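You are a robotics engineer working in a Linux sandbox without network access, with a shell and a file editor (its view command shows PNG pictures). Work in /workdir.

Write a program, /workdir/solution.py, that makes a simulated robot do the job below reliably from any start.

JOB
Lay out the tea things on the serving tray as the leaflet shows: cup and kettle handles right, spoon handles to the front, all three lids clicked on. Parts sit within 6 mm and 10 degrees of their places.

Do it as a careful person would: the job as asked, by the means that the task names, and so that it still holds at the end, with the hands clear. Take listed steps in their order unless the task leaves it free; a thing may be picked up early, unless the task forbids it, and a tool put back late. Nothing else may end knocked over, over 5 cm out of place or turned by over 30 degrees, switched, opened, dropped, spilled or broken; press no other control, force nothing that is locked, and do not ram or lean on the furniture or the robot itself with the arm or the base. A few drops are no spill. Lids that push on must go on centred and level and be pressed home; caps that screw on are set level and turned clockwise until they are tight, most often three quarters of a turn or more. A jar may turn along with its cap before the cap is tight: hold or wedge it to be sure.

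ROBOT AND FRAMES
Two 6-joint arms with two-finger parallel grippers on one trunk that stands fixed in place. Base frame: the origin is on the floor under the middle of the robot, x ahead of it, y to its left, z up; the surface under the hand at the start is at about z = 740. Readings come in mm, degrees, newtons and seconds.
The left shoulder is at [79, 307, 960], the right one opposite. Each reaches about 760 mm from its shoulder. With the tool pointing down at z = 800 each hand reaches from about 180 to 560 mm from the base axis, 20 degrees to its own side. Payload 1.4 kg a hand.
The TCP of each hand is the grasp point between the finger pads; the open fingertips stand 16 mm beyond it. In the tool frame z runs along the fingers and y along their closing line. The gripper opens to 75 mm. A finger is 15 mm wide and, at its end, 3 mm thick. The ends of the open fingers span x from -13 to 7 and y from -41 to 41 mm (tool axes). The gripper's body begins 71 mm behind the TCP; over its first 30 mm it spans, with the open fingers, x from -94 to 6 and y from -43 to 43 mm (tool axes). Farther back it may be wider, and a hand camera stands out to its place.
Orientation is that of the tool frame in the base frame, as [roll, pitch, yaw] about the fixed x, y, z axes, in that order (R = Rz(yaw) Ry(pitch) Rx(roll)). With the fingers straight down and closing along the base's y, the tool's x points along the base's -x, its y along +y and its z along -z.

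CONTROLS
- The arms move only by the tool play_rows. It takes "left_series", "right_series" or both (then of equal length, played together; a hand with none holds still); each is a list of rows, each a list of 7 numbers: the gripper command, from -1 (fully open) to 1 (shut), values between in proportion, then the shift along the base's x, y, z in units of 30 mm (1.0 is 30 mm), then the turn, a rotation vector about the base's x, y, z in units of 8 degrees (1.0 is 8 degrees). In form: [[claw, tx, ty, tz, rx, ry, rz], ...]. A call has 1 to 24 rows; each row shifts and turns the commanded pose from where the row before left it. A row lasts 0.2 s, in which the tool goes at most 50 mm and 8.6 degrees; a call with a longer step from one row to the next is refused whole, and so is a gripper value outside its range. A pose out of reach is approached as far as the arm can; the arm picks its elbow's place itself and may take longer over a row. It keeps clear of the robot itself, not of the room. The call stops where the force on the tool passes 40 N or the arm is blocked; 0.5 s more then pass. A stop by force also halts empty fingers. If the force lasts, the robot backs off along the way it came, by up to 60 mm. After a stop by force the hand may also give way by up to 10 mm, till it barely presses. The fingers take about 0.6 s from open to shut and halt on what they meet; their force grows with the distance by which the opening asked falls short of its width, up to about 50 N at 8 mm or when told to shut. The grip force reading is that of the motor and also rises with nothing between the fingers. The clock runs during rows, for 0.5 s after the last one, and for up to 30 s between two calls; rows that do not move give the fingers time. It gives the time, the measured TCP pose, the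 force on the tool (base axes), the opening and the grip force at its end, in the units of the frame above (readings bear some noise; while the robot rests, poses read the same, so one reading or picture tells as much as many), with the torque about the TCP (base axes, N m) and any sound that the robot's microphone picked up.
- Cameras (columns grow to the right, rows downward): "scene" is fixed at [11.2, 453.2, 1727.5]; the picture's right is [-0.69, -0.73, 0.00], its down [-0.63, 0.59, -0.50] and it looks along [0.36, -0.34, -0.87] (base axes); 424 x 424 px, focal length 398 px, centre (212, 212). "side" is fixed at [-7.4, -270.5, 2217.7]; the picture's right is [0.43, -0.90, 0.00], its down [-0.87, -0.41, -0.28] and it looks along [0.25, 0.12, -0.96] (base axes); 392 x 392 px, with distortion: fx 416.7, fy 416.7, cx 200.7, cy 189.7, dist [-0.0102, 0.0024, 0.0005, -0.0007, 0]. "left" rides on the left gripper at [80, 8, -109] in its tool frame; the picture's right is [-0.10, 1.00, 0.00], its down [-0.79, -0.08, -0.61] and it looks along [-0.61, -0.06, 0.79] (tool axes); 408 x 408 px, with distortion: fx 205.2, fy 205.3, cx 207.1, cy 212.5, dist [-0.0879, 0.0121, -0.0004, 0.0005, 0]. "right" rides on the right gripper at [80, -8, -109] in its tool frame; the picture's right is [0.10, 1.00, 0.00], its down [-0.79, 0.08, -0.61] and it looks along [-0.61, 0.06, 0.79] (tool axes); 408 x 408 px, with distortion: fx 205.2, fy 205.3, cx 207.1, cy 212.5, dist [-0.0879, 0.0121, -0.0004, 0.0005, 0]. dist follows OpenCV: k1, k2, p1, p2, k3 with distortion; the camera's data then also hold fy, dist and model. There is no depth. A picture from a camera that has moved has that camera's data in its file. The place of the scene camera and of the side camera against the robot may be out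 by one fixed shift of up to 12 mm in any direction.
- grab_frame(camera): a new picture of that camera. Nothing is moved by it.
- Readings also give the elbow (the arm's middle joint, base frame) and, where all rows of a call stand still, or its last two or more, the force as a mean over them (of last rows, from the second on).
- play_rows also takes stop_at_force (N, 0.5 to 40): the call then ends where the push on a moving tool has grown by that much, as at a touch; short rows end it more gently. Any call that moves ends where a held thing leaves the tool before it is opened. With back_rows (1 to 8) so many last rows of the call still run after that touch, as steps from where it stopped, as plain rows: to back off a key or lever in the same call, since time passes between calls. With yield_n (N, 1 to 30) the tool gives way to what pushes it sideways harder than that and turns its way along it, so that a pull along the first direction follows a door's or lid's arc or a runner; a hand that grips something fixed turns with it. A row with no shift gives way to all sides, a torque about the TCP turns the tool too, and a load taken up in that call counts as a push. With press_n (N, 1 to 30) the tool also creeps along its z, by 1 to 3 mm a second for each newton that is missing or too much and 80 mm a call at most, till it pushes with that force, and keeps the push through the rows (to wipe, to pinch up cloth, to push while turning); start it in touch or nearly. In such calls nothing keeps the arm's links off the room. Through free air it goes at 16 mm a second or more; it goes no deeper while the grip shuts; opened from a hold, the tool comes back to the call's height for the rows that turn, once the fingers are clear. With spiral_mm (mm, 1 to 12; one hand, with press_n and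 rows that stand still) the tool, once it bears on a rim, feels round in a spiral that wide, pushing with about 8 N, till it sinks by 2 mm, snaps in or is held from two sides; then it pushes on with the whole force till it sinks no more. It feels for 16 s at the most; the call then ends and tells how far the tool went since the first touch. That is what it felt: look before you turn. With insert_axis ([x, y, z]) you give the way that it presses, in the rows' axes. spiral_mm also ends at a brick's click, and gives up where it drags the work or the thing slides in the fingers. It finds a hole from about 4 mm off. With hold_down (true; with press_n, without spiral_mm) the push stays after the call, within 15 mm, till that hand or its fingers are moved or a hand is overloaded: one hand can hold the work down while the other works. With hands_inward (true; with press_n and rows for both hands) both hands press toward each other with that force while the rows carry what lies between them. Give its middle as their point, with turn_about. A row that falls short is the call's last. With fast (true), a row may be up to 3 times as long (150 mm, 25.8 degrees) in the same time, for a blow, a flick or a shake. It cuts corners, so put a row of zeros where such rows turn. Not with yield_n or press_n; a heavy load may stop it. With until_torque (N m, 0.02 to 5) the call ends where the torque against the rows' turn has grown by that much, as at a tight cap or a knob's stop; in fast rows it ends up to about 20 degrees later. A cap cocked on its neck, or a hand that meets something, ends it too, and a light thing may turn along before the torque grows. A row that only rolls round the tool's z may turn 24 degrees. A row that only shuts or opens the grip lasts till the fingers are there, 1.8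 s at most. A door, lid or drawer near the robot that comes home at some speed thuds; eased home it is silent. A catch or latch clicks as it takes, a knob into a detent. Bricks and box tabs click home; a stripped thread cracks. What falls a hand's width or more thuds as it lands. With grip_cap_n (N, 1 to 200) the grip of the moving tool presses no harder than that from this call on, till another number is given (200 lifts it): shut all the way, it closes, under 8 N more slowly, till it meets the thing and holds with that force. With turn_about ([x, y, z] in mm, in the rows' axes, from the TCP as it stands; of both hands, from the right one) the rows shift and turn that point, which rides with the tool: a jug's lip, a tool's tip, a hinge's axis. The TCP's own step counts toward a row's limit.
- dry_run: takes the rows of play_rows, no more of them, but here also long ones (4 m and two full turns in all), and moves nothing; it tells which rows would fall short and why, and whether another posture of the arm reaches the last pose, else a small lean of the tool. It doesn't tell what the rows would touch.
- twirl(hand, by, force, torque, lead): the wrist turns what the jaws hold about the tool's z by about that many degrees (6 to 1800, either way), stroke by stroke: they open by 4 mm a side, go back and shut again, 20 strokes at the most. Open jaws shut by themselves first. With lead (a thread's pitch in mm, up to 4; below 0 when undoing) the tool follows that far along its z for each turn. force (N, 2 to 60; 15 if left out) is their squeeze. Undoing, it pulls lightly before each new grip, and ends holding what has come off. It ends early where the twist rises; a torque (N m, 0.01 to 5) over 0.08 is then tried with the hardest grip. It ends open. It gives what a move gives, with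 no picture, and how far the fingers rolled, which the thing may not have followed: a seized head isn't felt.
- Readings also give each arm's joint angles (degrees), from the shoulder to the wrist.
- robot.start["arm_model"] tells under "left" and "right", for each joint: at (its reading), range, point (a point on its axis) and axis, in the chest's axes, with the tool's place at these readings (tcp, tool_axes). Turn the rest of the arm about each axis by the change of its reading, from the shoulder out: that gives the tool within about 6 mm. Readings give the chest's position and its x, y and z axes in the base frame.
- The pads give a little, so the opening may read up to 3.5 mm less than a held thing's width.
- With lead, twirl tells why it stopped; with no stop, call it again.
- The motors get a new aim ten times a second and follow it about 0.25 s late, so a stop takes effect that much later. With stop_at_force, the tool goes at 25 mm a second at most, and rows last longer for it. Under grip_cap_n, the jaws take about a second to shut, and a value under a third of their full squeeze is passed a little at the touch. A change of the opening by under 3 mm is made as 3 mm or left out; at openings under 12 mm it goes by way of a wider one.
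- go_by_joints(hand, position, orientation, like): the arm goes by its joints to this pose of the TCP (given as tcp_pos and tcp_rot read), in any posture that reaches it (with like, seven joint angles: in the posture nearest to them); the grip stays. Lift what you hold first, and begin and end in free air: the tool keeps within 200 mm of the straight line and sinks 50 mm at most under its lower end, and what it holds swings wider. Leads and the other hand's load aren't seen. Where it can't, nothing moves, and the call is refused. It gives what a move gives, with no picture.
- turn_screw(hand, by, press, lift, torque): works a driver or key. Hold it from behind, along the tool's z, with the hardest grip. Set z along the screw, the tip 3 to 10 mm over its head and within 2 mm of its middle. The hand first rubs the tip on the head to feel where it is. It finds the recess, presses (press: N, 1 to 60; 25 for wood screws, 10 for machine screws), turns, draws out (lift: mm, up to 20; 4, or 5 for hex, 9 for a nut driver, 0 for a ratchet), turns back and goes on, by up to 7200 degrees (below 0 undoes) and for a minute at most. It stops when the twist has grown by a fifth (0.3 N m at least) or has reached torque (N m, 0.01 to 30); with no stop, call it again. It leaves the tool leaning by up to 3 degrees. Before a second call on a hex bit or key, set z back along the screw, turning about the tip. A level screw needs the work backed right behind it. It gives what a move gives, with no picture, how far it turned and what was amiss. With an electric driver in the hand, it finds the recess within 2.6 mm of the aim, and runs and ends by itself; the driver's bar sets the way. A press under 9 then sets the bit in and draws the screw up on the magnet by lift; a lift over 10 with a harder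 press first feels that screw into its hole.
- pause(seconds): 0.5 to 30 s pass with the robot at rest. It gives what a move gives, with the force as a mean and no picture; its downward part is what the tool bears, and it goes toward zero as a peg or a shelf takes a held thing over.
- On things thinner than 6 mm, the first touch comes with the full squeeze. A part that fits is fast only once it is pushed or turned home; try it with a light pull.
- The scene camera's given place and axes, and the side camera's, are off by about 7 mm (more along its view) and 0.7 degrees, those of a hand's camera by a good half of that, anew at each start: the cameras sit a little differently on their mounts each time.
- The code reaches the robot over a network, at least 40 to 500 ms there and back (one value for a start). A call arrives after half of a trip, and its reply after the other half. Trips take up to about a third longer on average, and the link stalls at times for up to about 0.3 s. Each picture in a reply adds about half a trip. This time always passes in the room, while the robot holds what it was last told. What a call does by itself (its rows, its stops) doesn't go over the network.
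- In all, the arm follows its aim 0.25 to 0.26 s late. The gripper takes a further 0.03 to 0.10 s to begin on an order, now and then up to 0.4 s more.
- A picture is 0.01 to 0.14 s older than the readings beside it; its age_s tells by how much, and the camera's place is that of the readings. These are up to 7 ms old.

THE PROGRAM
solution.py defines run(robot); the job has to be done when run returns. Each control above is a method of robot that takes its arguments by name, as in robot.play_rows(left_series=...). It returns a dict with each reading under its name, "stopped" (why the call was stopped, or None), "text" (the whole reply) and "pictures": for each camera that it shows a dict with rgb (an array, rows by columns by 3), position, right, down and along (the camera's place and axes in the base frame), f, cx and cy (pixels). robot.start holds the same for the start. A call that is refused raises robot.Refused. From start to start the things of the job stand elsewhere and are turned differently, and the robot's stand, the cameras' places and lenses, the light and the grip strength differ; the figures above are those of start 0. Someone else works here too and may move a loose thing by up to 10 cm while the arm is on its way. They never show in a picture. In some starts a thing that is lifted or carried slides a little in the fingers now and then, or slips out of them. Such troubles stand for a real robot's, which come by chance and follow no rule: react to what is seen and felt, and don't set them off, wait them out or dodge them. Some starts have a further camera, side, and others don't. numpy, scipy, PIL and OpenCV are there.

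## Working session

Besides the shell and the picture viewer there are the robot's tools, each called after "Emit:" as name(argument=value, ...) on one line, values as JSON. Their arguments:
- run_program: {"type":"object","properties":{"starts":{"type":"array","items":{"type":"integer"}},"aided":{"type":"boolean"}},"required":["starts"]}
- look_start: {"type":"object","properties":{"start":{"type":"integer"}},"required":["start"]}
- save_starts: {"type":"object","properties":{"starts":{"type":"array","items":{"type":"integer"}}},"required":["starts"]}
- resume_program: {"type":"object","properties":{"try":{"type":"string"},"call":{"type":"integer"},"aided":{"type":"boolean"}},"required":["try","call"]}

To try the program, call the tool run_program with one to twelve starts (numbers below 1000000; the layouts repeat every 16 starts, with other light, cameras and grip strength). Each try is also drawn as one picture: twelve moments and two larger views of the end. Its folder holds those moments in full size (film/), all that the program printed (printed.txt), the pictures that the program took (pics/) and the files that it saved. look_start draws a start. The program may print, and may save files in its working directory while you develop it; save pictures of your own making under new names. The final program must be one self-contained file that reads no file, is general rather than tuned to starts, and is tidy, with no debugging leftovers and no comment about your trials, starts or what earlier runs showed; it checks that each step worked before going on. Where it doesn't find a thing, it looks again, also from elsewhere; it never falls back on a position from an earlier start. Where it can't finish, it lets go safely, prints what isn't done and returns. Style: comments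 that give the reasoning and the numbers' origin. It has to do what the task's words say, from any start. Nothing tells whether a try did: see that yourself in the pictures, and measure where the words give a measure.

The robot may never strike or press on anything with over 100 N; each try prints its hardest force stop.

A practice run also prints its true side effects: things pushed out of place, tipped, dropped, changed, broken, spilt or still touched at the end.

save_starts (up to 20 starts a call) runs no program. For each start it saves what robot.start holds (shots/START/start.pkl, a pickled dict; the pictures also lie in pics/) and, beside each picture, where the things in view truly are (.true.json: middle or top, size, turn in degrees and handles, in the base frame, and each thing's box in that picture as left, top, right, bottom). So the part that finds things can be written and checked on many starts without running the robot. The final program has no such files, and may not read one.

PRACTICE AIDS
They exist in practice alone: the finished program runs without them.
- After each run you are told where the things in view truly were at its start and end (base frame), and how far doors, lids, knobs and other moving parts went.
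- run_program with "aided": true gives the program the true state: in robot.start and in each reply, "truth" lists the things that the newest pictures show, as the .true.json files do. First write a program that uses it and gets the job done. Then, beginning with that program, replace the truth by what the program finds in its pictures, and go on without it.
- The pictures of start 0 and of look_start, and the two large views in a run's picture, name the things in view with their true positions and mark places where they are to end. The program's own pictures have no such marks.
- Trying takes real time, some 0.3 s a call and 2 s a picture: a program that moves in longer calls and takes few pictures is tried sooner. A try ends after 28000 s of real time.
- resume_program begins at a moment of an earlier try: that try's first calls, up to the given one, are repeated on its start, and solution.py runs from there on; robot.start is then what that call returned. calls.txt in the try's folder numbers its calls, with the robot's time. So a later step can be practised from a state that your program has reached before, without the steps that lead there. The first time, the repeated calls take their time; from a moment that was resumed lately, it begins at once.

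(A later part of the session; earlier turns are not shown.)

```bash
cd /workdir && cat src/p6_see.py
```

```text
# ----------------------------------------------------------------------------------------------
# Seeing: a shape's pose is fitted so that its edges fall on like steps of colour in the pictures
# ----------------------------------------------------------------------------------------------


def twists(frame, points):
    """How the points move for 1 mm along, and one degree about, each of the frame's axes."""
    axes = frame[:3, :3].T[:, None]
    return np.r_[np.broadcast_to(axes, (3, len(points), 3)),
                 np.radians(np.cross(axes, points - frame[:3, 3]))]


def outline(shape, pose, view, others):
    """The shape's edge points that the view shows: their indices, their places, the edges' normals
    in the picture and the step of colour to expect there."""
    facing = ((apply(inv(pose), view.eye) - shape.quads[:, 0]) * shape.normals).sum(1) > 0
    one, two = facing[shape.sides].T
    index = np.flatnonzero((one != two) | (one & shape.marked))
    points, tangents = apply(pose, shape.points[index]), shape.tangents[index] @ pose[:3, :3].T
    uv, rays, far = view.project(points), unit(points - view.eye), norm(points - view.eye)
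    across = np.cross(rays, tangents)
    keep = (view.free(uv) > 4) & (norm(across) > 0.3)
    keep[keep] = cast(view.eye, rays[keep], [(shape, pose)])[0] > far[keep] - 1
    index, points, tangents, uv, rays, far, across = (
        a[keep] for a in (index, points, tangents, uv, rays, far, across))
    across = unit(across) / view.focal[0]
    rays = unit(np.r_[rays - across, rays + across])
    own, colour = cast(view.eye, rays, [(shape, pose)])
    depth, behind = cast(view.eye, rays, others)
    behind[np.isinf(depth)] = WHITE
    # What the shape rests on may seem to cut into it by a few millimetres.
    colour = np.where((own < depth + 3)[:, None], colour, behind).reshape(2, -1, 3) @ OPPONENT
    keep = (depth.reshape(2, -1).min(0) > far - 4) & np.isfinite(own.reshape(2, -1)).any(0)
    normals = unit(view.project(points + tangents) - uv)[:, ::-1] * (1, -1)
    normals *= np.sign(((view.project(points + 200 * across) - uv) * normals).sum(1))[:, None]
    steps = (colour[1] - colour[0]) / (colour[..., :1].mean(0) + 30)
    return index[keep], points[keep], normals[keep], steps[keep]


class Evidence:
    """What lies across each expected edge of some bodies, in half pixels up to reach either way."""

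    def __init__(self, bodies, views, others, frame, reach):
        self.offsets = np.arange(-2 * reach, 2 * reach + 1) / 2
        wide = np.arange(-2 * reach - 2, 2 * reach + 3) / 2
        rates, lines, steps, trust = [], [], [], []
        for view, (k, (shape, pose)) in itertools.product(views, enumerate(bodies)):
            index, points, normals, step = outline(shape, pose, view, bodies[:k] + bodies[k + 1:] + others)
            uv = view.project(points)
            rates.append(((view.project(points + 0.1 * twists(frame, points)) - uv)
                          * normals).sum(-1).T / 0.1)
            places = uv[:, None] + wide[:, None] * normals[:, None]
            along = normals[:, None, ::-1] * (0.9, -0.9)
            lines.append((sample(view.lab, places + along, np.nan)
                          + sample(view.lab, places - along, np.nan)) / 2)
            steps.append(step)
            # Edges at the foot, where a shadow lies, count less; so do those far from the frame.
            trust.append(np.where(shape.points[index, 2] < 2.5, 0.3, 1)
                         / (1 + (norm(points - frame[:3, 3]) / 150) ** 2))
        self.rates, lines, steps, trust = map(np.concatenate, (rates, lines, steps, trust))
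        size = norm(steps)[:, None]
        change = np.nan_to_num(lines[:, 4:] - lines[:, :-4])
        level = np.nan_to_num((lines[:, 4:, 0] + lines[:, :-4, 0]) / 2) + 30
        # Where both sides are expected alike, shading decides which is the brighter.
        self.rise = np.where(size > 0.2, np.einsum("nsc,nc->ns", change, unit(steps)),
                             abs(change[..., 0]))
        alike = np.clip(self.rise / (norm(change) + 1e-6), 0, 1) ** 3
        strength = (self.rise / level / (0.03 + 0.17 * size)) ** 2
        self.quality = alike * strength / (1 + strength)
        self.weight = np.clip(size[:, 0] / 0.35, 0.4, 1) * trust
        self.peaks = np.zeros_like(self.rise, bool)
        self.peaks[:, 1:-1] = (self.rise[:, 1:-1] > self.rise[:, :-2]) & (
            self.rise[:, 1:-1] >= self.rise[:, 2:])

    def search(self, twists, blur):
        """The support that the edges give to each of the twists."""
        support = cv2.GaussianBlur((self.quality * self.peaks).astype(np.float32), (0, 0),
                                   2 * blur, sigmaY=0.01) * 5 * blur
        support = np.minimum(support, 1) * self.weight[:, None].astype(np.float32)
        support[:, [0, -1]] = 0
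        sums, firsts = [], np.arange(len(support)) * len(self.offsets)
        for some in np.array_split(twists, len(twists) // 2000 + 1):
            slots = np.clip(2 * (some @ self.rates.T - self.offsets[0]) + 0.5, 0, len(self.offsets) - 1)
            sums.append(support.ravel()[slots.astype(int) + firsts].sum(1))
        return np.concatenate(sums)

    def nearest(self, expected, scale):
        """The best edge near each expected offset: its offset and its quality."""
        liking = self.quality * self.peaks * np.exp(-((self.offsets - expected[:, None]) / scale) ** 2 / 2)
        rows, slot = np.arange(len(liking)), np.clip(liking.argmax(1), 1, len(self.offsets) - 2)
        before, top, after = (self.rise[rows, slot + k] for k in (-1, 0, 1))
        fine = np.clip((after - before) / np.maximum(4 * top - 2 * (before + after), 1e-6), -0.5, 0.5)
        return self.offsets[slot] + fine / 2, (self.quality * self.peaks)[rows, slot]


def fit(bodies, views, others, spread, frame=None, window=None):
    """Fit (shape, pose)s as one to the views, from a guess that may be off by spread along and about
    the axes of frame (the first's own, if none). A window of twists is searched first.

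    Gives the first's pose, the share of the edges that are found, and how many are in sight."""
    frame = bodies[0][1] if frame is None else frame
    held, total = [inv(frame) @ pose for _, pose in bodies], np.zeros(6)
    stages = [(5, 2.0), (3, 1.0)] if window is None else [(0, 0), (4, 1.5), (3, 1.0)]
    for reach, scale in stages:
        if not reach:
            pixel = min(norm(view.eye - frame[:3, 3]) / view.focal[0] for view in views)
            span = norm(window[:, :3]).max() + np.radians(norm(window[:, 3:]).max()) * bodies[0][0].radius
        seen = Evidence([(shape, frame @ T) for (shape, _), T in zip(bodies, held)], views, others, frame,
                        reach or int(min(span / pixel, 30)) + 3)
        if len(seen.weight) < 12:
            return frame @ held[0], 0.0, 0
        x = np.zeros(6)
        if not reach:
            x = window[(seen.search(window, 1.2) * (1 - 0.01 * norm(window / spread) ** 2)).argmax()]
        for _ in range(3 if reach else 0):
            offsets, quality = seen.nearest(seen.rates @ x, scale)
            # Errors run alike along an edge, so a point counts as if it were 1.5 pixels off.
            w = seen.weight * quality / (1 + ((offsets - seen.rates @ x) / scale * 1.5) ** 2) / 1.5 ** 2
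            prior = 1 / np.square(spread)
            x = np.linalg.solve((seen.rates.T * w) @ seen.rates + np.diag(prior),
                                (seen.rates.T * w) @ offsets - prior * total)
        frame, total = frame @ nudge(x), total + x
    found = quality * np.exp(-(offsets - seen.rates @ x) ** 2 / 2 / 1.2 ** 2)
    return frame @ held[0], found @ seen.weight / seen.weight.sum(), seen.weight.sum()


def window(*axes):
    """All twists made of the given (limit, step) or None along and about x, y and z."""
    ranges = [np.arange(-(a[0] // a[1]), a[0] // a[1] + 1) * a[1] if a else [0.0] for a in axes]
    return np.stack(np.meshgrid(*ranges), -1).reshape(-1, 6)


# -- finding things without a guess

CELL = 2.5


def plan_edges(kind):
    """The kind's level outline from above: points, normals and steps of colour.

    Short sides count as much as long ones, lest any long line pass for a slim thing."""
    view = View(dict(rgb=np.zeros((8, 8, 3)), f=500, cx=200, cy=200), shift(z=900) @ turn(0, 180))
    view.room = np.full((400, 400), 9, np.float32)
    ground = Shape(box((160, 160, 160), (-400, 400), (-400, 400), (-2, -1)), step=900)
    _, points, normals, steps = outline(kind.shape, np.eye(4), view, [(ground, np.eye(4))])
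    keep = (abs(points[:, 2] - kind.level) < 5) & (norm(steps) > 0.1)
    points, normals, steps = points[keep, :2], normals[keep] * (1, -1), steps[keep]
    weight = np.minimum(norm(steps), 0.5)
    weight = weight / (np.square(normals @ normals.T) @ weight)
    return points, normals, unit(steps) * (weight / weight.sum())[:, None]


def plan_gradients(views, plane):
    """The pictures' steps of colour, laid onto a level grid and averaged: an outline at just that
    height falls on the same cells in all of them."""
    total, count = np.zeros((2, *plane.shape), np.float32), np.zeros(plane.shape[:2], np.float32)
    for view in views:
        coarse = view.project(plane[::4, ::4]).astype(np.float32)
        uv = sample(coarse, np.stack(np.indices(plane.shape[:2])[::-1], -1) / 4, -99)
        lab = cv2.GaussianBlur(sample(view.lab, uv), (0, 0), 0.7)
        steps = np.array(np.gradient(lab, axis=(1, 0))) / (lab[..., :1] + 30)
        rays = view.eye - plane
        weight = (view.free(uv) > 4) * (rays[..., 2] / norm(rays) ** 2 * 300).clip(0) ** 3
        total += steps * (weight / np.sqrt(np.square(steps).sum((0, 3)) + 0.03 ** 2))[..., None]
        count += weight
    return (total / (count + 0.02)[..., None]).transpose(0, 3, 1, 2)


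def guesses(kind, views, middle, half, ground, yaws, most, taken):
    """The likeliest upright poses of a kind within a rectangle of the table, off the taken things."""
    margin = kind.shape.radius
    plane = grid(half[0] + margin, half[1] + margin, CELL, ground + kind.level) + (*middle, 0)
    size = [fft.next_fast_len(n, True) for n in plane.shape[:2]]
    spectrum = fft.rfft2(plan_gradients(views, plane), size)
    points, normals, steps = plan_edges(kind)
    scores = []
    for yaw in yaws:
        R = turn(2, yaw)[:2, :2]
        column, row = np.round(-points @ R.T / CELL).astype(int).T
        pattern = np.zeros((*size, 2, 3), np.float32)
        np.add.at(pattern, (row, column), (normals @ R.T)[:, :, None] * steps[:, None])
        scores.append(fft.irfft2((spectrum * fft.rfft2(pattern.transpose(2, 3, 0, 1))).sum((0, 1)), size))
    scores = np.array(scores)[:, :plane.shape[0], :plane.shape[1]]
    best, found = scores.max(0) * (abs(plane[..., :2] - middle) < half).all(-1), []
    for thing in taken:
        best[thing.covers(plane)] = 0
    while len(found) < most and best.max() > 0.1:
        at = np.unravel_index(best.argmax(), best.shape)
        found.append((best[at], stood(*plane[at][:2], ground, yaws[scores[:, at[0], at[1]].argmax()])))
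        best[norm(plane - plane[at]) < 0.45 * margin] = 0
    return found


def best_views(views, point, count=3):
    """The views that show the point nearest, and clear of the fingers."""
    def merit(view):
        far = norm(point - view.eye)
        return min(view.free(view.project(point)) * far / view.focal[0], 45) / far ** 1.5
    return [view for view in sorted(views, key=merit, reverse=True)[:count] if merit(view) > 0]


def likeness(shape, pose, views, others):
    """How well the colours on and around the shape go with those that it would show there."""
    seen, expected = [], []
    for view in views:
        middle = apply(pose, shape.middle)
        along = unit(middle - view.eye)
        right = unit(np.cross(view.pose[:3, 1], along))
        points = middle + (shape.radius + 8) * grid(1, 1, 0.05)[..., :2] @ [right, np.cross(along, right)]
        rays = unit(points - view.eye).reshape(-1, 3)
        own, colour = cast(view.eye, rays, [(shape, pose)])
        depth, behind = cast(view.eye, rays, others)
        behind[np.isinf(depth)] = WHITE
        shown = np.isfinite(own) & (own < depth + 3)
        uv = view.project(points)
        keep = (cv2.dilate(shown.reshape(41, 41).astype(np.uint8), np.ones((7, 7))) > 0) & (view.free(uv) > 3)
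        if keep.sum() > 20:
            for pile, rgb in ((seen, sample(view.rgb, uv)[keep]),
                              (expected, np.where(shown[:, None], colour, behind)[keep.ravel()])):
                tone = np.log(rgb + 25) @ OPPONENT
                pile.append(tone - tone.mean(0))
    return unit(np.concatenate(seen).ravel()) @ unit(np.concatenate(expected).ravel()) if seen else 0.0


# The upper side of a handle as (x, z), the width that it shows within, and whether it is brighter
# (1) or darker (-1) than what lies behind it.
HANDLES = {"cup": ([(34, 55), (37, 56), (40, 56), (43, 55), (46, 52.5), (49, 49), (51, 44)], 7.5, 1),
           "kettle": ([(56, 120), (64, 120), (72, 120), (80, 116), (88, 110), (96, 102), (101, 85)], 14, -1)}


def handle_turns(kind, pose, views):
    """The turns of a round body at which the pictures show a ridge where its handle would be."""
    path, width, sign = HANDLES[kind.name]
    yaws = np.arange(0, 360, 1.5)
    lines = apply(pose @ turn(2, yaws), [(x, y, z) for y in (-width, 0, width) for x, z in path])
    left, crest, right = np.split(lines, 3, 1)
    total, count = 0, 3
    for view in views:
        uv, rays, far = view.project(lines), unit(crest - view.eye), norm(crest - view.eye)
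        a, b, c = np.split(sign * np.log(sample(view.lab, uv)[..., 0] + 15), 3, 1)
        body = Shape(lathe(WHITE, (kind.foot, 0), (path[0][0] - 0.7 * width, kind.level)), step=99)
        clear = cast(view.eye, rays.reshape(-1, 3), [(body, pose)])[0].reshape(far.shape) > far - 3
        weight = (clear * (view.free(uv).reshape(len(yaws), 3, -1).min(1) > 2)
                  * np.square(norm(np.cross(rays, unit(right - left))) * 250 / far))
        total += (np.tanh(np.minimum(b - a, b - c) / 0.15).clip(-0.3) * weight).sum(1)
        count += weight.sum(1)
    ridge, turns = sum(np.roll(total / count, k) * (3 - abs(k)) for k in range(-2, 3)), []
    while len(turns) < 4 and ridge.max() > (0.5 * turns[0][0] if turns else -9):
        turns.append((ridge.max(), yaws[ridge.argmax()]))
        ridge[abs(wrap(yaws - turns[-1][1])) < 20] = -9
    return [yaw for _, yaw in turns]


UPRIGHT = np.array([6, 6, 0.6, 0.2, 0.2, 8])      # how far a guess at a standing thing may be off


def around(kind, reach=4.5):
    """The window in which a standing thing is looked for near a guess."""
    return window((reach, 1.5), (reach, 1.5), None, None, None, (12, 3) if kind.period else None)


def find(kind, views, middle, half, ground, bodies, taken):
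    """Things of a kind within a rectangle of the table: (score, thing), the likeliest first.

    ground tells the height that a thing stands at, and the bodies may hide it; the taken things
    leave no room for it."""
    round_body = kind.name in ("cup", "kettle", "stand") or not kind.period
    yaws = [0] if round_body else np.arange(0, kind.period, max(300 / kind.shape.radius, 4))
    found = []
    most = 10 if kind.name in ("spoon", "sweet") else 4
    for _, pose in guesses(kind, views, middle, half, ground(middle), yaws, most, taken):
        pose[2, 3] = ground(pose[:2, 3])
        near = best_views(views, apply(pose, kind.shape.middle))
        if not near:
            continue
        turns = turn(2, np.arange(0, 180 if kind.name == "stand" else 1, 20))
        if kind.name in HANDLES:
            pose = fit([(kind.shape, pose)], near, bodies, UPRIGHT, window=around(kind))[0]
            turns = turn(2, np.array(handle_turns(kind, pose, near)))
        if kind.name == "spoon":
            # Its handle, which shows best, looks the same from either end.
            turns = [np.eye(4), about((0, -26.8, 0), turn(2, 180))]
        for turned in turns:
            T, score, _ = fit([(kind.shape, pose @ turned)], near, bodies, UPRIGHT, window=around(kind))
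            # The two tubs, packs and lids differ in a colour alone, which may show only from aside.
            wide = best_views(views, T[:3, 3], 8)
            if not kind.twin or likeness(kind.shape, T, wide, bodies) > likeness(kind.twin.shape, T, wide, bodies):
                found.append((score * (1 + likeness(kind.shape, T, near, bodies)) / 2, Thing(kind, T)))
    best = []
    for score, thing in sorted(found, key=lambda entry: -entry[0]):
        points = apply(thing.pose, kind.skin[::40])
        if all(other.covers(points).mean() < 0.15 for _, other in best) and all(
                other.covers(points).mean() < 0.4 for other in taken):
            best.append((score, thing))
    return best
```

```bash
cd /workdir && sed -n 266,300p src/p8_job.py && cat src/p7_plan.py
```

```text
            while room.max() > 0:
                k = room.argmax()
                poses.append(stood(*spots[k], ground[k], yaw))
                room[norm(spots - spots[k]) < (110 if kind.period else 60)] = 0
        return poses

    def choose(self, thing, place):
        """The first carry of the easiest way to the place: directly, or with rests for a new grasp.
        With no place, the thing is only to be set aside on the table."""
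        kind, terrain, arms = thing.kind, self.terrain(thing), list(self.arms.values())
        plain = ~kind.skew

        def costs(pose, grasps, gaps, some):
            table = np.full((2, *grasps.shape[:2]), np.inf)
            table[:, some] = [rate(arm, terrain, pose @ grasps[some], gaps[some, None], kind.entry)
                              for arm in arms]
            return table + kind.costs[:, None] / 2

        def as_skew(table):
            # A skew grasp ends like the plain one that it is listed after.
            return table[:, np.maximum.accumulate(np.arange(len(plain)) * plain)]

        start = costs(thing.pose, kind.opens, kind.openings, np.ones_like(plain))
        start = np.where(kind.skew[:, None], start + kind.costs[:, None] / 2, start)
        aims = [shift(z=kind.drop) @ self.goal(place)] if place else []
        ends = [as_skew(costs(pose, kind.shuts, kind.loose, plain)) for pose in aims]
        if not place or (start.min(2) + ends[0].min(2))[:, plain].min() > 6:
            rests = [pose for pose in self.stagings(kind, terrain) if place or pose[2, 3] == TABLE]
            aims += rests
            ends += [as_skew(costs(pose, kind.opens, kind.openings, plain)) for pose in rests]
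        onward = np.zeros(len(aims))
        if place:
            least = np.array([table.min(2).ravel() for table in ends])
            hops = np.array([(row + least).min(1) for row in least]) + 3
            onward[1:] = hops[1:, 0]


# ----------------------------------------------------------------------------------------------
# Room to move: everything stands on the table, so a map of heights tells what is in the way
# ----------------------------------------------------------------------------------------------

MAP_ORIGIN, MAP_CELL, MAP_SIZE = np.array([40.0, -800.0]), 2.0, (470, 820)
MARGINS = np.array([1, 3, 5, 8, 12, 17, 24], np.float32)


def hand_points():
    """Points on the shut gripper, the side that each opens to, and the clearance it needs."""
    points, sides = [], []
    for k, rings in enumerate(hand_solids(0)):
        middles = np.broadcast_to(rings.mean(1, keepdims=True), rings.shape)
        skin = Shape(loft([middles[0], *rings, middles[-1]], BLACK)).surface(8 if k < 2 else 14)
        points.append(np.r_[skin, rings.reshape(-1, 3)])
        sides += [(1, -1)[k] if k < 2 else 0] * len(points[-1])
    points = np.concatenate(points).astype(np.float32)
    return points, np.array(sides, np.float32), np.minimum(0.4 + 0.035 * (16 - points[:, 2]), 4.5)


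HAND_POINTS, HAND_SIDES, HAND_NEEDS = hand_points()
# The fifth joint's motor, a drum that stands out from the wrist, in the frame of the fourth link.
MOTOR_POINTS = np.array([(x, *point) for x, radius in ((38, 37), (64, 37), (90, 37), (90, 18))
                         for point in circle(12) * radius - (0, WRIST)])


class Terrain:
    def __init__(self, things, unknown=None):
        """unknown: a function that marks the cells where nothing has been looked at yet."""
        x, y = (MAP_ORIGIN + MAP_CELL * np.stack(np.indices(MAP_SIZE), -1)).transpose(2, 0, 1)
        height = np.full(MAP_SIZE, TABLE, np.float32)
        if unknown:
            # Nothing is taller than the kettle, but for the leaflet at the back.
            height[unknown(x, y)] = TABLE + 140
            height = np.maximum(height, np.minimum(TABLE + (x - 580) * 1.73, TABLE + 260)).astype(np.float32)
        for thing in things:
            points = apply(thing.pose, thing.kind.skin)
            np.maximum.at(height, self.cells(points), points[:, 2].astype(np.float32))
            if thing.kind.name == "basket":
                # The room's wall runs along the far side of the basket.
                height[y > thing.pose[1, 3] + 150] = 1400
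        self.top = height
        # The highest thing within each of the margins.
        self.near = np.stack([cv2.dilate(height, cv2.getStructuringElement(
            cv2.MORPH_ELLIPSE, (2 * int(r / MAP_CELL) + 1,) * 2)) for r in MARGINS], -1)

    @staticmethod
    def cells(points):
        return tuple(np.clip((points[..., k] - MAP_ORIGIN[k]) / MAP_CELL + 0.5, 0, MAP_SIZE[k] - 1)
                     .astype(np.int32) for k in (0, 1))

    def clearance(self, points):
        """About how far the points are from anything, up to the widest margin."""
        i, j = self.cells(points)
        out = np.full(i.shape, MARGINS[-1])
        close = points[..., 2] - self.near[i, j, -1] < MARGINS[-1]
        above = points[close][:, 2:] - self.near[i[close], j[close]]
        out[close] = np.maximum(above, np.r_[-99, MARGINS[:-1]]).min(1)
        close = points[..., 0] < BOARD_FRONT + MARGINS[-1]
        out[close] = np.minimum(out[close], off_robot(points[close]))
        return out

    def room(self, arm, q, gaps):
        """For each posture: the least clearance beyond what is needed, and the same without the
        fingertips, which have to go close."""
        def hand(T, some=slice(None)):
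            return apply(T, HAND_POINTS) + HAND_SIDES[:, None] * (T[:, :3, 1] * half[some])[:, None]

        F, half = links(arm.hand, q), np.broadcast_to(gaps, len(q))[:, None] / 2
        points = hand(arm.true(q))
        slack = self.clearance(points) - HAND_NEEDS
        # The robot also keeps its hand off itself, but goes by its commands.
        close = points[..., 0].min(1) < BOARD_FRONT + 50
        slack[close] = np.minimum(slack[close], off_robot(hand(F[6][close], close)) - 6)
        # The forearm and wrist, as a chain of balls of 45 mm radius.
        joints = np.stack([F[4], F[3], 0.7 * F[3] + 0.3 * F[2]], 1)[..., :3, 3]
        balls = joints[:, :, None] + [(0, 0, -45), (30, 0, -30), (-30, 0, -30), (0, 30, -30), (0, -30, -30)]
        limb = np.concatenate([balls.reshape(len(q), -1, 3), apply(F[3], MOTOR_POINTS)], 1)
        forearm = np.where(limb[..., 0] > 200, self.clearance(limb), 99).min(1) - 7
        return (np.minimum(slack.min(1), forearm),
                np.minimum(slack[:, HAND_POINTS[:, 2] < -25].min(1), forearm))


def rate(arm, terrain, poses, gaps, entry=0.0, lack=2.5):
    """What speaks against each pose as one to take or leave a thing in; inf if it can't be done.

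    The hand comes from above, and for the last entry mm from the side. The fingertips may lack
    so many mm of their clearance, at a cost."""
    shape = poses.shape[:-2]
    poses, gaps = poses.reshape(-1, 4, 4), np.broadcast_to(gaps, shape).ravel()
    cost = np.full(len(poses), np.inf)
    can = np.flatnonzero(leeway(inverse(arm.hand, poses)) > 0)
    q, above = arm.solve(poses[can]), arm.solve(shift(z=45) @ backed(poses[can], entry))
    keep = (leeway(q) > 4) & (leeway(above) > 3)
    can, q = can[keep], q[keep]
    for first in range(0, len(can), 400):
        some, at = can[first:first + 400], q[first:first + 400]
        tight, wide = terrain.room(arm, at, gaps[some])
        if entry:
            tight, wide = np.minimum((tight, wide), terrain.room(
                arm, np.nan_to_num(arm.solve(backed(poses[some], entry))), gaps[some]))
        cost[some] = np.where((tight > -lack) & (wide > -2.5),
                              5 / (1.5 + wide.clip(0)) - 50 / lack ** 2 * tight.clip(None, 0) + 6 / leeway(at)
                              + (20 / (at[:, 2] - Q_MIN[2])) ** 2 + (at[:, 4] / 70) ** 2, np.inf)
        for bad in arm.troubles:
            cost[some] += 4 * np.exp(-(norm(at - bad) / 25) ** 2)
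    return cost.reshape(shape)


def line(arm, start, end, step=20.0):
    """Joint angles that lead the tool straight from one true pose to another."""
    off = between(start, end)
    count = int(max(norm(off[:3]), 4 * norm(off[3:])) / step) + 1
    poses = np.array([nudge(off * k / count) for k in range(1, count + 1)])
    poses[:, :3, :3], poses[:, :3, 3] = poses[:, :3, :3] @ start[:3, :3], poses[:, :3, 3] + start[:3, 3]
    return arm.solve(poses)


def room_with(arm, terrain, q, gap, carried):
    """The clearance in each posture of the arm and of what it carries (points in the tool's frame)."""
    room = terrain.room(arm, q, gap)[0]
    return room if carried is None else np.minimum(
        room, terrain.clearance(apply(arm.true(q), carried)).min(1) - 4)


def hover(arm, terrain, pose, height, gap, carried=None):
    """The pose raised by height, and moved 18 mm clear of the robot's board if there is room."""
    points = apply(pose, hand_corners(gap) if carried is None else np.r_[hand_corners(gap), carried])
    beside = points[(points[:, 2] < BOARD_TOP) & (abs(points[:, 1]) < BOARD_END + 12)]
    out = min(BOARD_FRONT + 18 - beside[:, 0].min(initial=999), 50)
    poses = np.array([shift(x, 0, height) @ pose for x in np.arange(0, max(out, 0) + 3, 3)])
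    q = arm.solve(poses)
    return poses[np.where(leeway(q) > 2, room_with(arm, terrain, np.nan_to_num(q), gap, carried), -99).argmax()]


def route(arm, terrain, goal, gap, carried=None):
    """Legs of joint angles to the true pose goal: straight up, across, and straight down."""
    start, best = arm.pose, (-np.inf, None)
    top = max(start[2, 3], goal[2, 3])
    if leeway(arm.solve(goal)) < 0:
        raise Blocked("out of reach")
    for height, lean in sorted(itertools.product((0, 20, 45, 75, 110, 150, 200), (0, 7, 15, 26, 38)),
                               key=lambda option: option[0] + 12 * option[1]):
        legs = []
        for end, q in ((start, arm.q), (goal, arm.solve(goal))):
            rise = line(arm, end, shift(z=top + height - end[2, 3]) @ end)
            # As far up as the joints allow; beyond that, leaning back gains height.
            legs.append(np.vstack([q, rise[:np.argmin(np.r_[leeway(rise) > 3, False])]]))
        corners = [legs[0][-1], legs[1][-1]]
        if lean:
            back = lean * np.array([0, -1, 0.2 if lean < 30 else -0.2, 0.8, 0, 0])
            corners[1:1] = [np.clip(q + back, Q_MIN + 8, Q_MAX - 5) for q in corners]
        across = np.vstack([np.linspace(a, b, int(abs(b - a).max() / 2.5) + 2)
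                            for a, b in zip(corners, corners[1:])])
        # The arm cuts corners by up to 12 mm when it is well under way.
        places = forward(arm.hand, across)[:, :3, 3]
        under_way = np.minimum(*(norm(places - places[k]) + 3 * abs(across - across[k]).max(1)
                                 for k in (0, -1)))
        room = room_with(arm, terrain, across, gap, carried)
        slack = (room - np.minimum(0.3 * under_way, 12))[under_way > 8].min(initial=0)
        if slack > best[0]:
            best = slack, [legs[0], across, legs[1][::-1]]
        if slack >= 0:
            break
    if best[0] < -9:
        raise Blocked("no clear way")
    return best[1]


def viewpoints(arm, terrain, target, distances, gap=OPEN):
    """Reachable poses, with room around them, whose camera sees target above the fingertips."""
    heading, tilt, roll, far = np.array(list(itertools.product(
        range(-100, 101, 20), (0, 15, 30, 45), range(-90, 91, 30), distances))).T
    poses = tool(heading, tilt, roll)
    sight = poses[:, :3, :3] @ unit(np.array([-0.28, 0, 0.96]))
    poses[:, :3, 3] = target - sight * far[:, None] - poses[:, :3, :3] @ mount_of(arm.hand)[:3, 3]
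    q = arm.solve(poses)
    keep = np.flatnonzero((leeway(q) > 8) & (sight[:, 2] < -0.55))
    if len(keep):
        keep = keep[terrain.room(arm, q[keep], gap)[0] > 15]
    return poses[keep], q[keep], -sight[keep, 2]
```

```bash
cd /workdir && cat src/p5_parts.py
```

```text
# ----------------------------------------------------------------------------------------------
# The things. Sizes and colours were measured in close-ups. Each frame has its origin under the
# thing's middle (under the axis of a cup or kettle), with x toward a handle.
# ----------------------------------------------------------------------------------------------

WHITE, GLAZE, GREY, STEEL, BLACK = (200,) * 3, (230,) * 3, (120,) * 3, (140,) * 3, (45,) * 3
PINK, GREEN, YELLOW = (205, 150, 170), (55, 120, 70), (195, 180, 45)
BLUE, PURPLE, CORK = (70, 100, 170), (160, 110, 200), (175, 130, 80)
BROWN, GOLD = (105, 68, 60), (165, 135, 75)


def rib(ring):
    return loft([np.c_[ring(d), np.full(len(ring(d)), z)] for d, z in
                 ((2.4, 5), (2.4, 7), (1.4, RIB_TOP), (-1.4, RIB_TOP), (-2.4, 7), (-2.4, 5))], GOLD)


def tray_shape():
    corners = np.array([(1, 1), (-1, 1), (-1, -1), (1, -1)])
    return Shape(slab(220, 154, 19, BROWN, (-4, 0), (0, 16), (-1, 18), (-4, 18), (-10, TRAY_FLOOR)),
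                 *[rib(lambda d: circle(28) * (r + d) + (x, y)) for x, y, r in RINGS.values()],
                 *[rib(lambda d: corners * (a + d, b + d) + (x, y)) for x, y, a, b in FRAMES.values()],
                 step=7)


def leaflet_shape():
    """An A3 sheet that leans back by 30 degrees, with its eight pictures of the tray."""
    sheet, print_ = turn(0, 60), np.array([(44, 17), (-38, 28), (-48, -17), (34, -29)])
    middles = [(x, 191) for x in (-147, -47, 53, 153)] + [(-147, 61), (-47, 61), (53, 76)]
    return Shape(slab(210, 148.5, 0, GLAZE, (0, -2), (0, 0), place=sheet @ shift(0, 148.5)),
                 *[profiled(lambda d: print_ + m, ((140, 115, 105), (0, 0), (0, 0.3)), sheet)
                   for m in middles],
                 slab(43.5, 30.5, 0, BROWN, (0, 0), (0, 0.3), place=sheet @ shift(148.5, 71.5)),
                 box(WHITE, (-210, 210), (150, 300), (0, 250)), step=9)


def tub_shape(label):
    return Shape(slab(25.8, 40, 8, PINK, (-0.8, 0), (0, 40), (-2.8, 40), (170, 115, 135), (-3.4, 2.5)),
                 *[box(label, (x - 0.3, x + 0.3), (-24.6, 24.6), (12.3, 25.8)) for x in (-25.5, 25.5)],
                 *[box(label, (-14.8, 14.8), (y - 0.3, y + 0.3), (12.3, 25.8)) for y in (-39.7, 39.7)])


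def pack_shape(colour):
    return Shape(box(colour, (-19.7, 19.7), (-32, 32), (0, 33)),
                 box(GLAZE, (-7.1, 7.1), (-32.3, 32.3), (0, 33.3)))


def lid_shape(label):
    return Shape(box(PINK, (-29.5, 29.5), (-43.2, 43.2), (0, 11)),
                 box(label, (-14.7, 14.7), (-25.5, 25.5), (10.8, 11.2)))


def stand_shape():
    oval = shift(z=26) @ turn(0, 90) @ np.diag([36, 30, 1, 1])
    return Shape(lathe(BLACK, (42, 0), (42, 6.6)),
                 *[lathe(BLACK, (1, y - 1), (1, y + 1), place=oval, sides=20) for y in (-15, 15)])


def kettle_shape():
    return Shape(lathe(BLACK, (58, 0), (59, 7), STEEL, (60, 12), (58, 36), (40.8, 122), BLACK,
                       (40.8, 132), WHITE, (37.2, 132), (35, 35, 35), (54, 36), (54, 8)),
                 tube(BLACK, 8.8, (45, 117), (74, 119), (97, 101), (102, 76), (97, 49), (78, 35), (64, 35)),
                 loft([[(-40, 0, 115)] * 3, [(-40, 12, 122), (-40, -12, 122), (-46, 0, 98)],
                       [(-66, 0, 124)] * 3], STEEL), step=4.5)


def cup_shape():
    return Shape(lathe(GLAZE, (24.5, 0), (27.5, 3), (29.8, 51), BLUE, (29.9, 55.6), GLAZE,
                       (30, 62.3), (27.6, 62.3), WHITE, (26, 10), (90, 90, 90)),
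                 tube(GLAZE, 3.7, (28, 52), (40, 54), (47, 49), (51.5, 39), (46, 27), (38, 21), (26, 20)))


def glass_shape():
    """All that shows of the glass for sure is its dark rim."""
    return Shape(loft([np.c_[circle(28) * r, np.full(28, z)] for r, z in
                       ((27.4, 91), (30, 91), (30, 92), (27.4, 92), (27.4, 91), (30, 91))], BLACK))


def sweet_shape():
    corners = np.array([(0, 1, 1), (0, -1, 1), (0, -1, -1), (0, 1, -1)])
    wing = [corners * (0, y, z) + (x, 0, 7) for x, y, z in
            ((10, 0, 0), (10, 4, 2), (19.6, 8.5, 1), (19.6, 0, 0))]
    return Shape(slab(11.2, 8.1, 4, PURPLE, (-3, 0), (0, 3), (0, 11.5), (-3, 14.5)),
                 *[loft(apply(turn(2, a), wing), PURPLE) for a in (0, 180)], step=2.5)


def spoon_shape():
    return Shape(slab(6, 31.7, 0, BLACK, (-1, 0), (0, 2), (0, 9.3), (-1.5, 11), place=shift(0, -26.8)),
                 box(STEEL, (-2.5, 2.5), (5, 25), (4, 6)),
                 lathe(STEEL, (0.6, 0), (1, 5), (0.6, 7), sides=16,
                       place=shift(0, 41.7) @ np.diag([12, 17, 1, 1])))


# -- ways to take hold

SAUCER_RIM = 58.0, 14.0     # radius and height of its lower edge
TILTS = (-35, -20, 0, 15, 28, 38, 46, 52, 57, 60, 62.5)     # positive with the camera below
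FINE_TILTS = TILTS + (22, 33, 42)      # for what lies in the narrow strip behind the tray


def pinches(width, spots, headings, tilts=TILTS, skews=(), spare=22):
    """Grasps with the fingers upright on two sides: (open pose, shut pose, width, opening, cost).

    A spot is (x, y, height of the fingertips, cost). A skew grasp comes down turned away from the
    thing's sides, and turns the thing into line as it shuts."""
    grasps = []
    for (x, y, low, cost), heading, tilt in itertools.product(spots, headings, tilts):
        T = tool(heading, tilt)
        pad, tips = apply(T, (-3, 0, 8)), apply(T, [(5.5, 0, 16), (-11.5, 0, 16)])
        T[:3, 3] = x - pad[0], y - pad[1], low - tips[:, 2].min()
        cost += (tilt / (38 if tilt > 0 else 25)) ** 2
        grasps.append((T, T, width, min(width + spare, OPEN), cost))
        for skew in skews if tilt > 25 else ():
            for sign in (-1, 1):
                grasps.append((stood(x, y, 0, sign * skew) @ shift(-x, -y) @ T, T, width,
                               min(width + spare + skew, OPEN), cost + 2 + skew / 8))
    return grasps


def pokes():
    """Poses in which the shut fingertips bear on the origin from above, and their costs."""
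    headings, tilts = np.array(list(itertools.product(range(0, 360, 20), (-15, 0, 15, 28, 40)))).T
    edge = np.select([tilts > 0, tilts < 0], [5.5, -11.5], -3)
    return tool(headings, tilts, 0 * tilts) @ np.array([shift(-x, 0, -16) for x in edge]), (tilts / 20) ** 2


def rim_pinches():
    """The saucer is wider than the jaws: one finger slides under its rim, the other lies on it."""
    grasps = []
    for tilt, roll, slant in itertools.product((62, 56, 50, 44, 38, 30), (90, -90), (0, -20, 20, -35, 35)):
        T = tool(0, tilt, roll)
        up, down = T[:3, 1] * np.sign(T[2, 1]), T[:3, 2].copy()
        T = T @ turn(1, slant)
        # The lower pad comes up against the rim's edge as the fingertip is about to meet the ground.
        depth = min((13.2 - 3 * up[2]) / -down[2], 18) - 8.5 * abs(np.sin(np.radians(slant)))
        T[:3, 3] = (-SAUCER_RIM[0], 0, SAUCER_RIM[1]) + 20 / 2 * up + depth * down - apply(T, (-3, 0, 16))
        grasps.append((T, T, 3.5, 20, ((62 - tilt) / 10) ** 2 + abs(slant) / 15))
    return grasps


def pad_normal(T):
    """The closing line of a hand that lies on its side, pointing upward."""
    return T[..., :3, 1] * np.sign(T[..., 2:3, 1])


def backed(T, entry):
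    """Where fingers that slide in under a rim start from: back up a slope half as steep as the pads."""
    T = T.copy()
    T[..., :3, 3] += entry * unit((0, 0, 1) - pad_normal(T))
    return T


def kettle_pinches():
    """On its rim, between handle and spout, with the pads leaning inward as its wall does."""
    lean = about((38.7, 0, 129), turn(1, -7))
    return [(turn(2, a) @ lean @ T, turn(2, a) @ lean @ T, *rest)
            for a in (*range(-135, -44, 15), *range(45, 136, 15))
            for T, _, *rest in pinches(5, [(38.7, 0, 117, 0)], (-90, 90), (0, 15, 28, 38), spare=23)]


def hanging(grasp):
    """A pinched saucer in the tool frame: it turns until its wall (22 degrees steep) lies flat
    between the pads, so it hangs with its far side low."""
    out = unit(apply(grasp, (-3, 0, 0)) * (1, 1, 0))
    wall = np.r_[-np.sin(np.radians(22)) * out[:2], np.cos(np.radians(22))]
    pads, point = pad_normal(grasp), 57 * out + (0, 0, 15)
    held = inv(grasp) @ about(point, nudge([0, 0, 0, *np.degrees(np.arccos(wall @ pads))
                                            * unit(np.cross(wall, pads))]))
    return shift(y=-apply(held, point)[1]) @ held


def loosened(width):
    """The opening that lets a thing go."""
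    return np.clip(width + 9, 20, OPEN)


class Kind:
    """period: the turn after which it is the same again (0 if round); level: the height of its
    clearest outline; foot: the radius that it stands within; weight and squeeze in N."""

    def __init__(self, name, shape, period, level, foot=0, weight=0, squeeze=0, grasps=(), count=1):
        self.name, self.shape, self.period, self.level = name, shape, period, level
        self.foot, self.weight, self.squeeze, self.count = foot, weight, squeeze, count
        self.turns = turn(2, np.arange(0, 360, period or 15))
        self.skin = shape.surface(90 if name == "board" else 1.8).astype(np.float32)
        if shape.low[2] > 0 and grasps:
            self.skin = np.r_[self.skin, self.skin[::4] * (0.85, 0.85, 0)]      # the glass's unseen foot
        self.twin = None
        self.entry = 22.0 if name == "saucer" else 0.0      # how far the fingers slide in sideways
        # Tubs and narrow frames leave no room for fingers: the last millimetres are a drop.
        self.drop = {"tea pack": 19, "sugar pack": 19, "spoon": 3, "sweet": 3}.get(name, 0)
        if grasps:
            opens, shuts, self.widths, self.openings, self.costs = map(np.array, zip(*grasps))
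            self.opens, self.shuts = self.turns @ opens[:, None], self.turns @ shuts[:, None]
            self.skew = abs(opens - shuts).max((1, 2)) > 0
            self.loose = loosened(self.widths)
            self.bulk = shape.surface(9)
            self.bulk = np.r_[self.bulk, self.bulk[::2] * (1, 1, 0)]


def make_kinds():
    kinds = [
        Kind("tray", tray_shape(), 360, 18),
        Kind("board", Shape(box((60, 60, 65), (-150, BOARD_FRONT), (-BOARD_END, BOARD_END),
                                (796, BOARD_TOP)), step=12), 360, 0),
        Kind("leaflet", leaflet_shape(), 360, 0),
        Kind("basket", Shape(slab(156.5, 116.5, 26, GREY, (-10, 0), (0, 62.5), STEEL, (-3, 62.5), GREY,
                                  (-13, 4)), step=7), 180, 62),
        Kind("stand", stand_shape(), 180, 6, 42, 1.0, 25, pinches(
            32, [(0, 0, 26, 0), (-14, 0, 30, 1.5), (-24, 0, 26, 3)], (0,), skews=(20, 35, 50))),
        Kind("kettle", kettle_shape(), 360, 132, 60, 3.0, 50, kettle_pinches()),
        Kind("napkin pack", Shape(box(WHITE, (-50, 50), (-10.5, 10.5), (0, 66)),
                                  box(BLUE, (-12.8, 12.8), (-10.8, 10.8), (0, 66.3))),
             180, 66, 51, 0.3, 15, pinches(21, [(0, 0, 52, 0)], (0,), TILTS[:6])),
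        Kind("kettle lid", Shape(lathe(BLACK, (36, 0), (39, 4), (39, 11), WHITE, (35.2, 12), BLACK,
                                       (8.5, 15), (12, 26), (11.5, 31))),
             0, 12, 37, 0.4, 40, pinches(23, [(0, 0, 16.5, 0)], (0,), spare=28)),
        Kind("coaster", Shape(lathe(CORK, (34, 0), (34, 13), (29.8, 13), (29.8, 6))),
             0, 13, 34, 0.2, 15, pinches(68, [(0, 0, 6.5, 0)], (0,))),
        Kind("sweet", sweet_shape(), 180, 9, 22, 0.1, 6,
             pinches(16, [(0, 0, 5.5, 0)], (0,), FINE_TILTS, (20, 35))
             + pinches(27, [(0, 0, 2.5, 3)], (90,), FINE_TILTS, (20,), spare=36)),
        Kind("saucer", Shape(lathe(GLAZE, (33, 0), (34, 4), (58, 14), (58, 16.5), (52.8, 16.5), BLUE,
                                   (50, 15.4), GLAZE, (27.6, 7.5), (26, 5), sides=36)),
             0, 16, 34, 1.2, 45, rim_pinches(), count=2),
        Kind("spoon", spoon_shape(), 360, 9, 60, 0.2, 25, pinches(
            12, [(0, -12, 3.5, 0), (0, -30, 3.5, 1), (0, -48, 3.5, 2.5)], (-90, 90), FINE_TILTS, (20, 35),
            spare=18), count=2),
        Kind("glass", glass_shape(), 0, 92, 26, 1.2, 20, pinches(60, [(0, 0, 70, 0)], (0,))),
        Kind("cup", cup_shape(), 360, 62, 26, 1.2, 25, pinches(
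            60, [(0, 0, 40, 0)], (0, 20, 40, -20, -40, 180, 160, 140, 200, 220)), count=2)]
    for name, colour in (("tea", GREEN), ("sugar", YELLOW)):
        kinds += [
            Kind(name + " tub", tub_shape(colour), 180, 40, 45, 0.4, 20, pinches(
                52, [(0, 0, 21, 0), (0, -16, 24, 1.5), (0, -29, 29, 3), (0, -35, 31, 10)], (90,), skews=(12, 20))
                + pinches(3, [(0, y, 27, 4) for y in (-38.6, 38.6)] + [(-13, y, 29, 7) for y in (-38.6, 38.6)],
                          (0,), TILTS[2:10], skews=(20,), spare=18)),
            Kind(name + " pack", pack_shape(colour), 180, 33, 38, 0.3, 15, pinches(
                39.5, [(0, 0, 23, 0), (0, -14, 23, 1.5), (0, -24, 23, 3), (0, -32, 26, 9)], (90,), skews=(20, 35))
                + pinches(64, [(0, 0, 23, 1), (-11, 0, 23, 3), (-17, 0, 25, 6), (-22, 0, 26, 12)], (0,))),
            Kind(name + " lid", lid_shape(colour), 180, 11, 52, 0.2, 40, pinches(
                59, [(0, 0, 2, 0), (0, 10, 2, 1), (0, 20, 2, 2), (0, -25, 2, 4)], (90,), skews=(12,)))]
    for tea, sugar in zip(kinds[-6:-3], kinds[-3:]):
        tea.twin, sugar.twin = sugar, tea
    return {kind.name: kind for kind in kinds}


class Thing:
    def __init__(self, kind, pose):
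        self.kind, self.pose = kind, pose
        self.place = None        # the place of the leaflet's plan that it has been laid in

    @property
    def body(self):
        return self.kind.shape, self.pose

    @property
    def middle(self):
        return apply(self.pose, self.kind.shape.middle)

    def covers(self, points):
        """Which of the points lie over or under the thing."""
        local, shape = apply(inv(self.pose), points)[..., :2], self.kind.shape
        if self.kind.period in (0, 360) and abs(shape.low[0] - shape.low[1]) < 9:
            return norm(local) < -shape.low[1]
        return ((local > shape.low[:2]) & (local < shape.high[:2])).all(-1)
```

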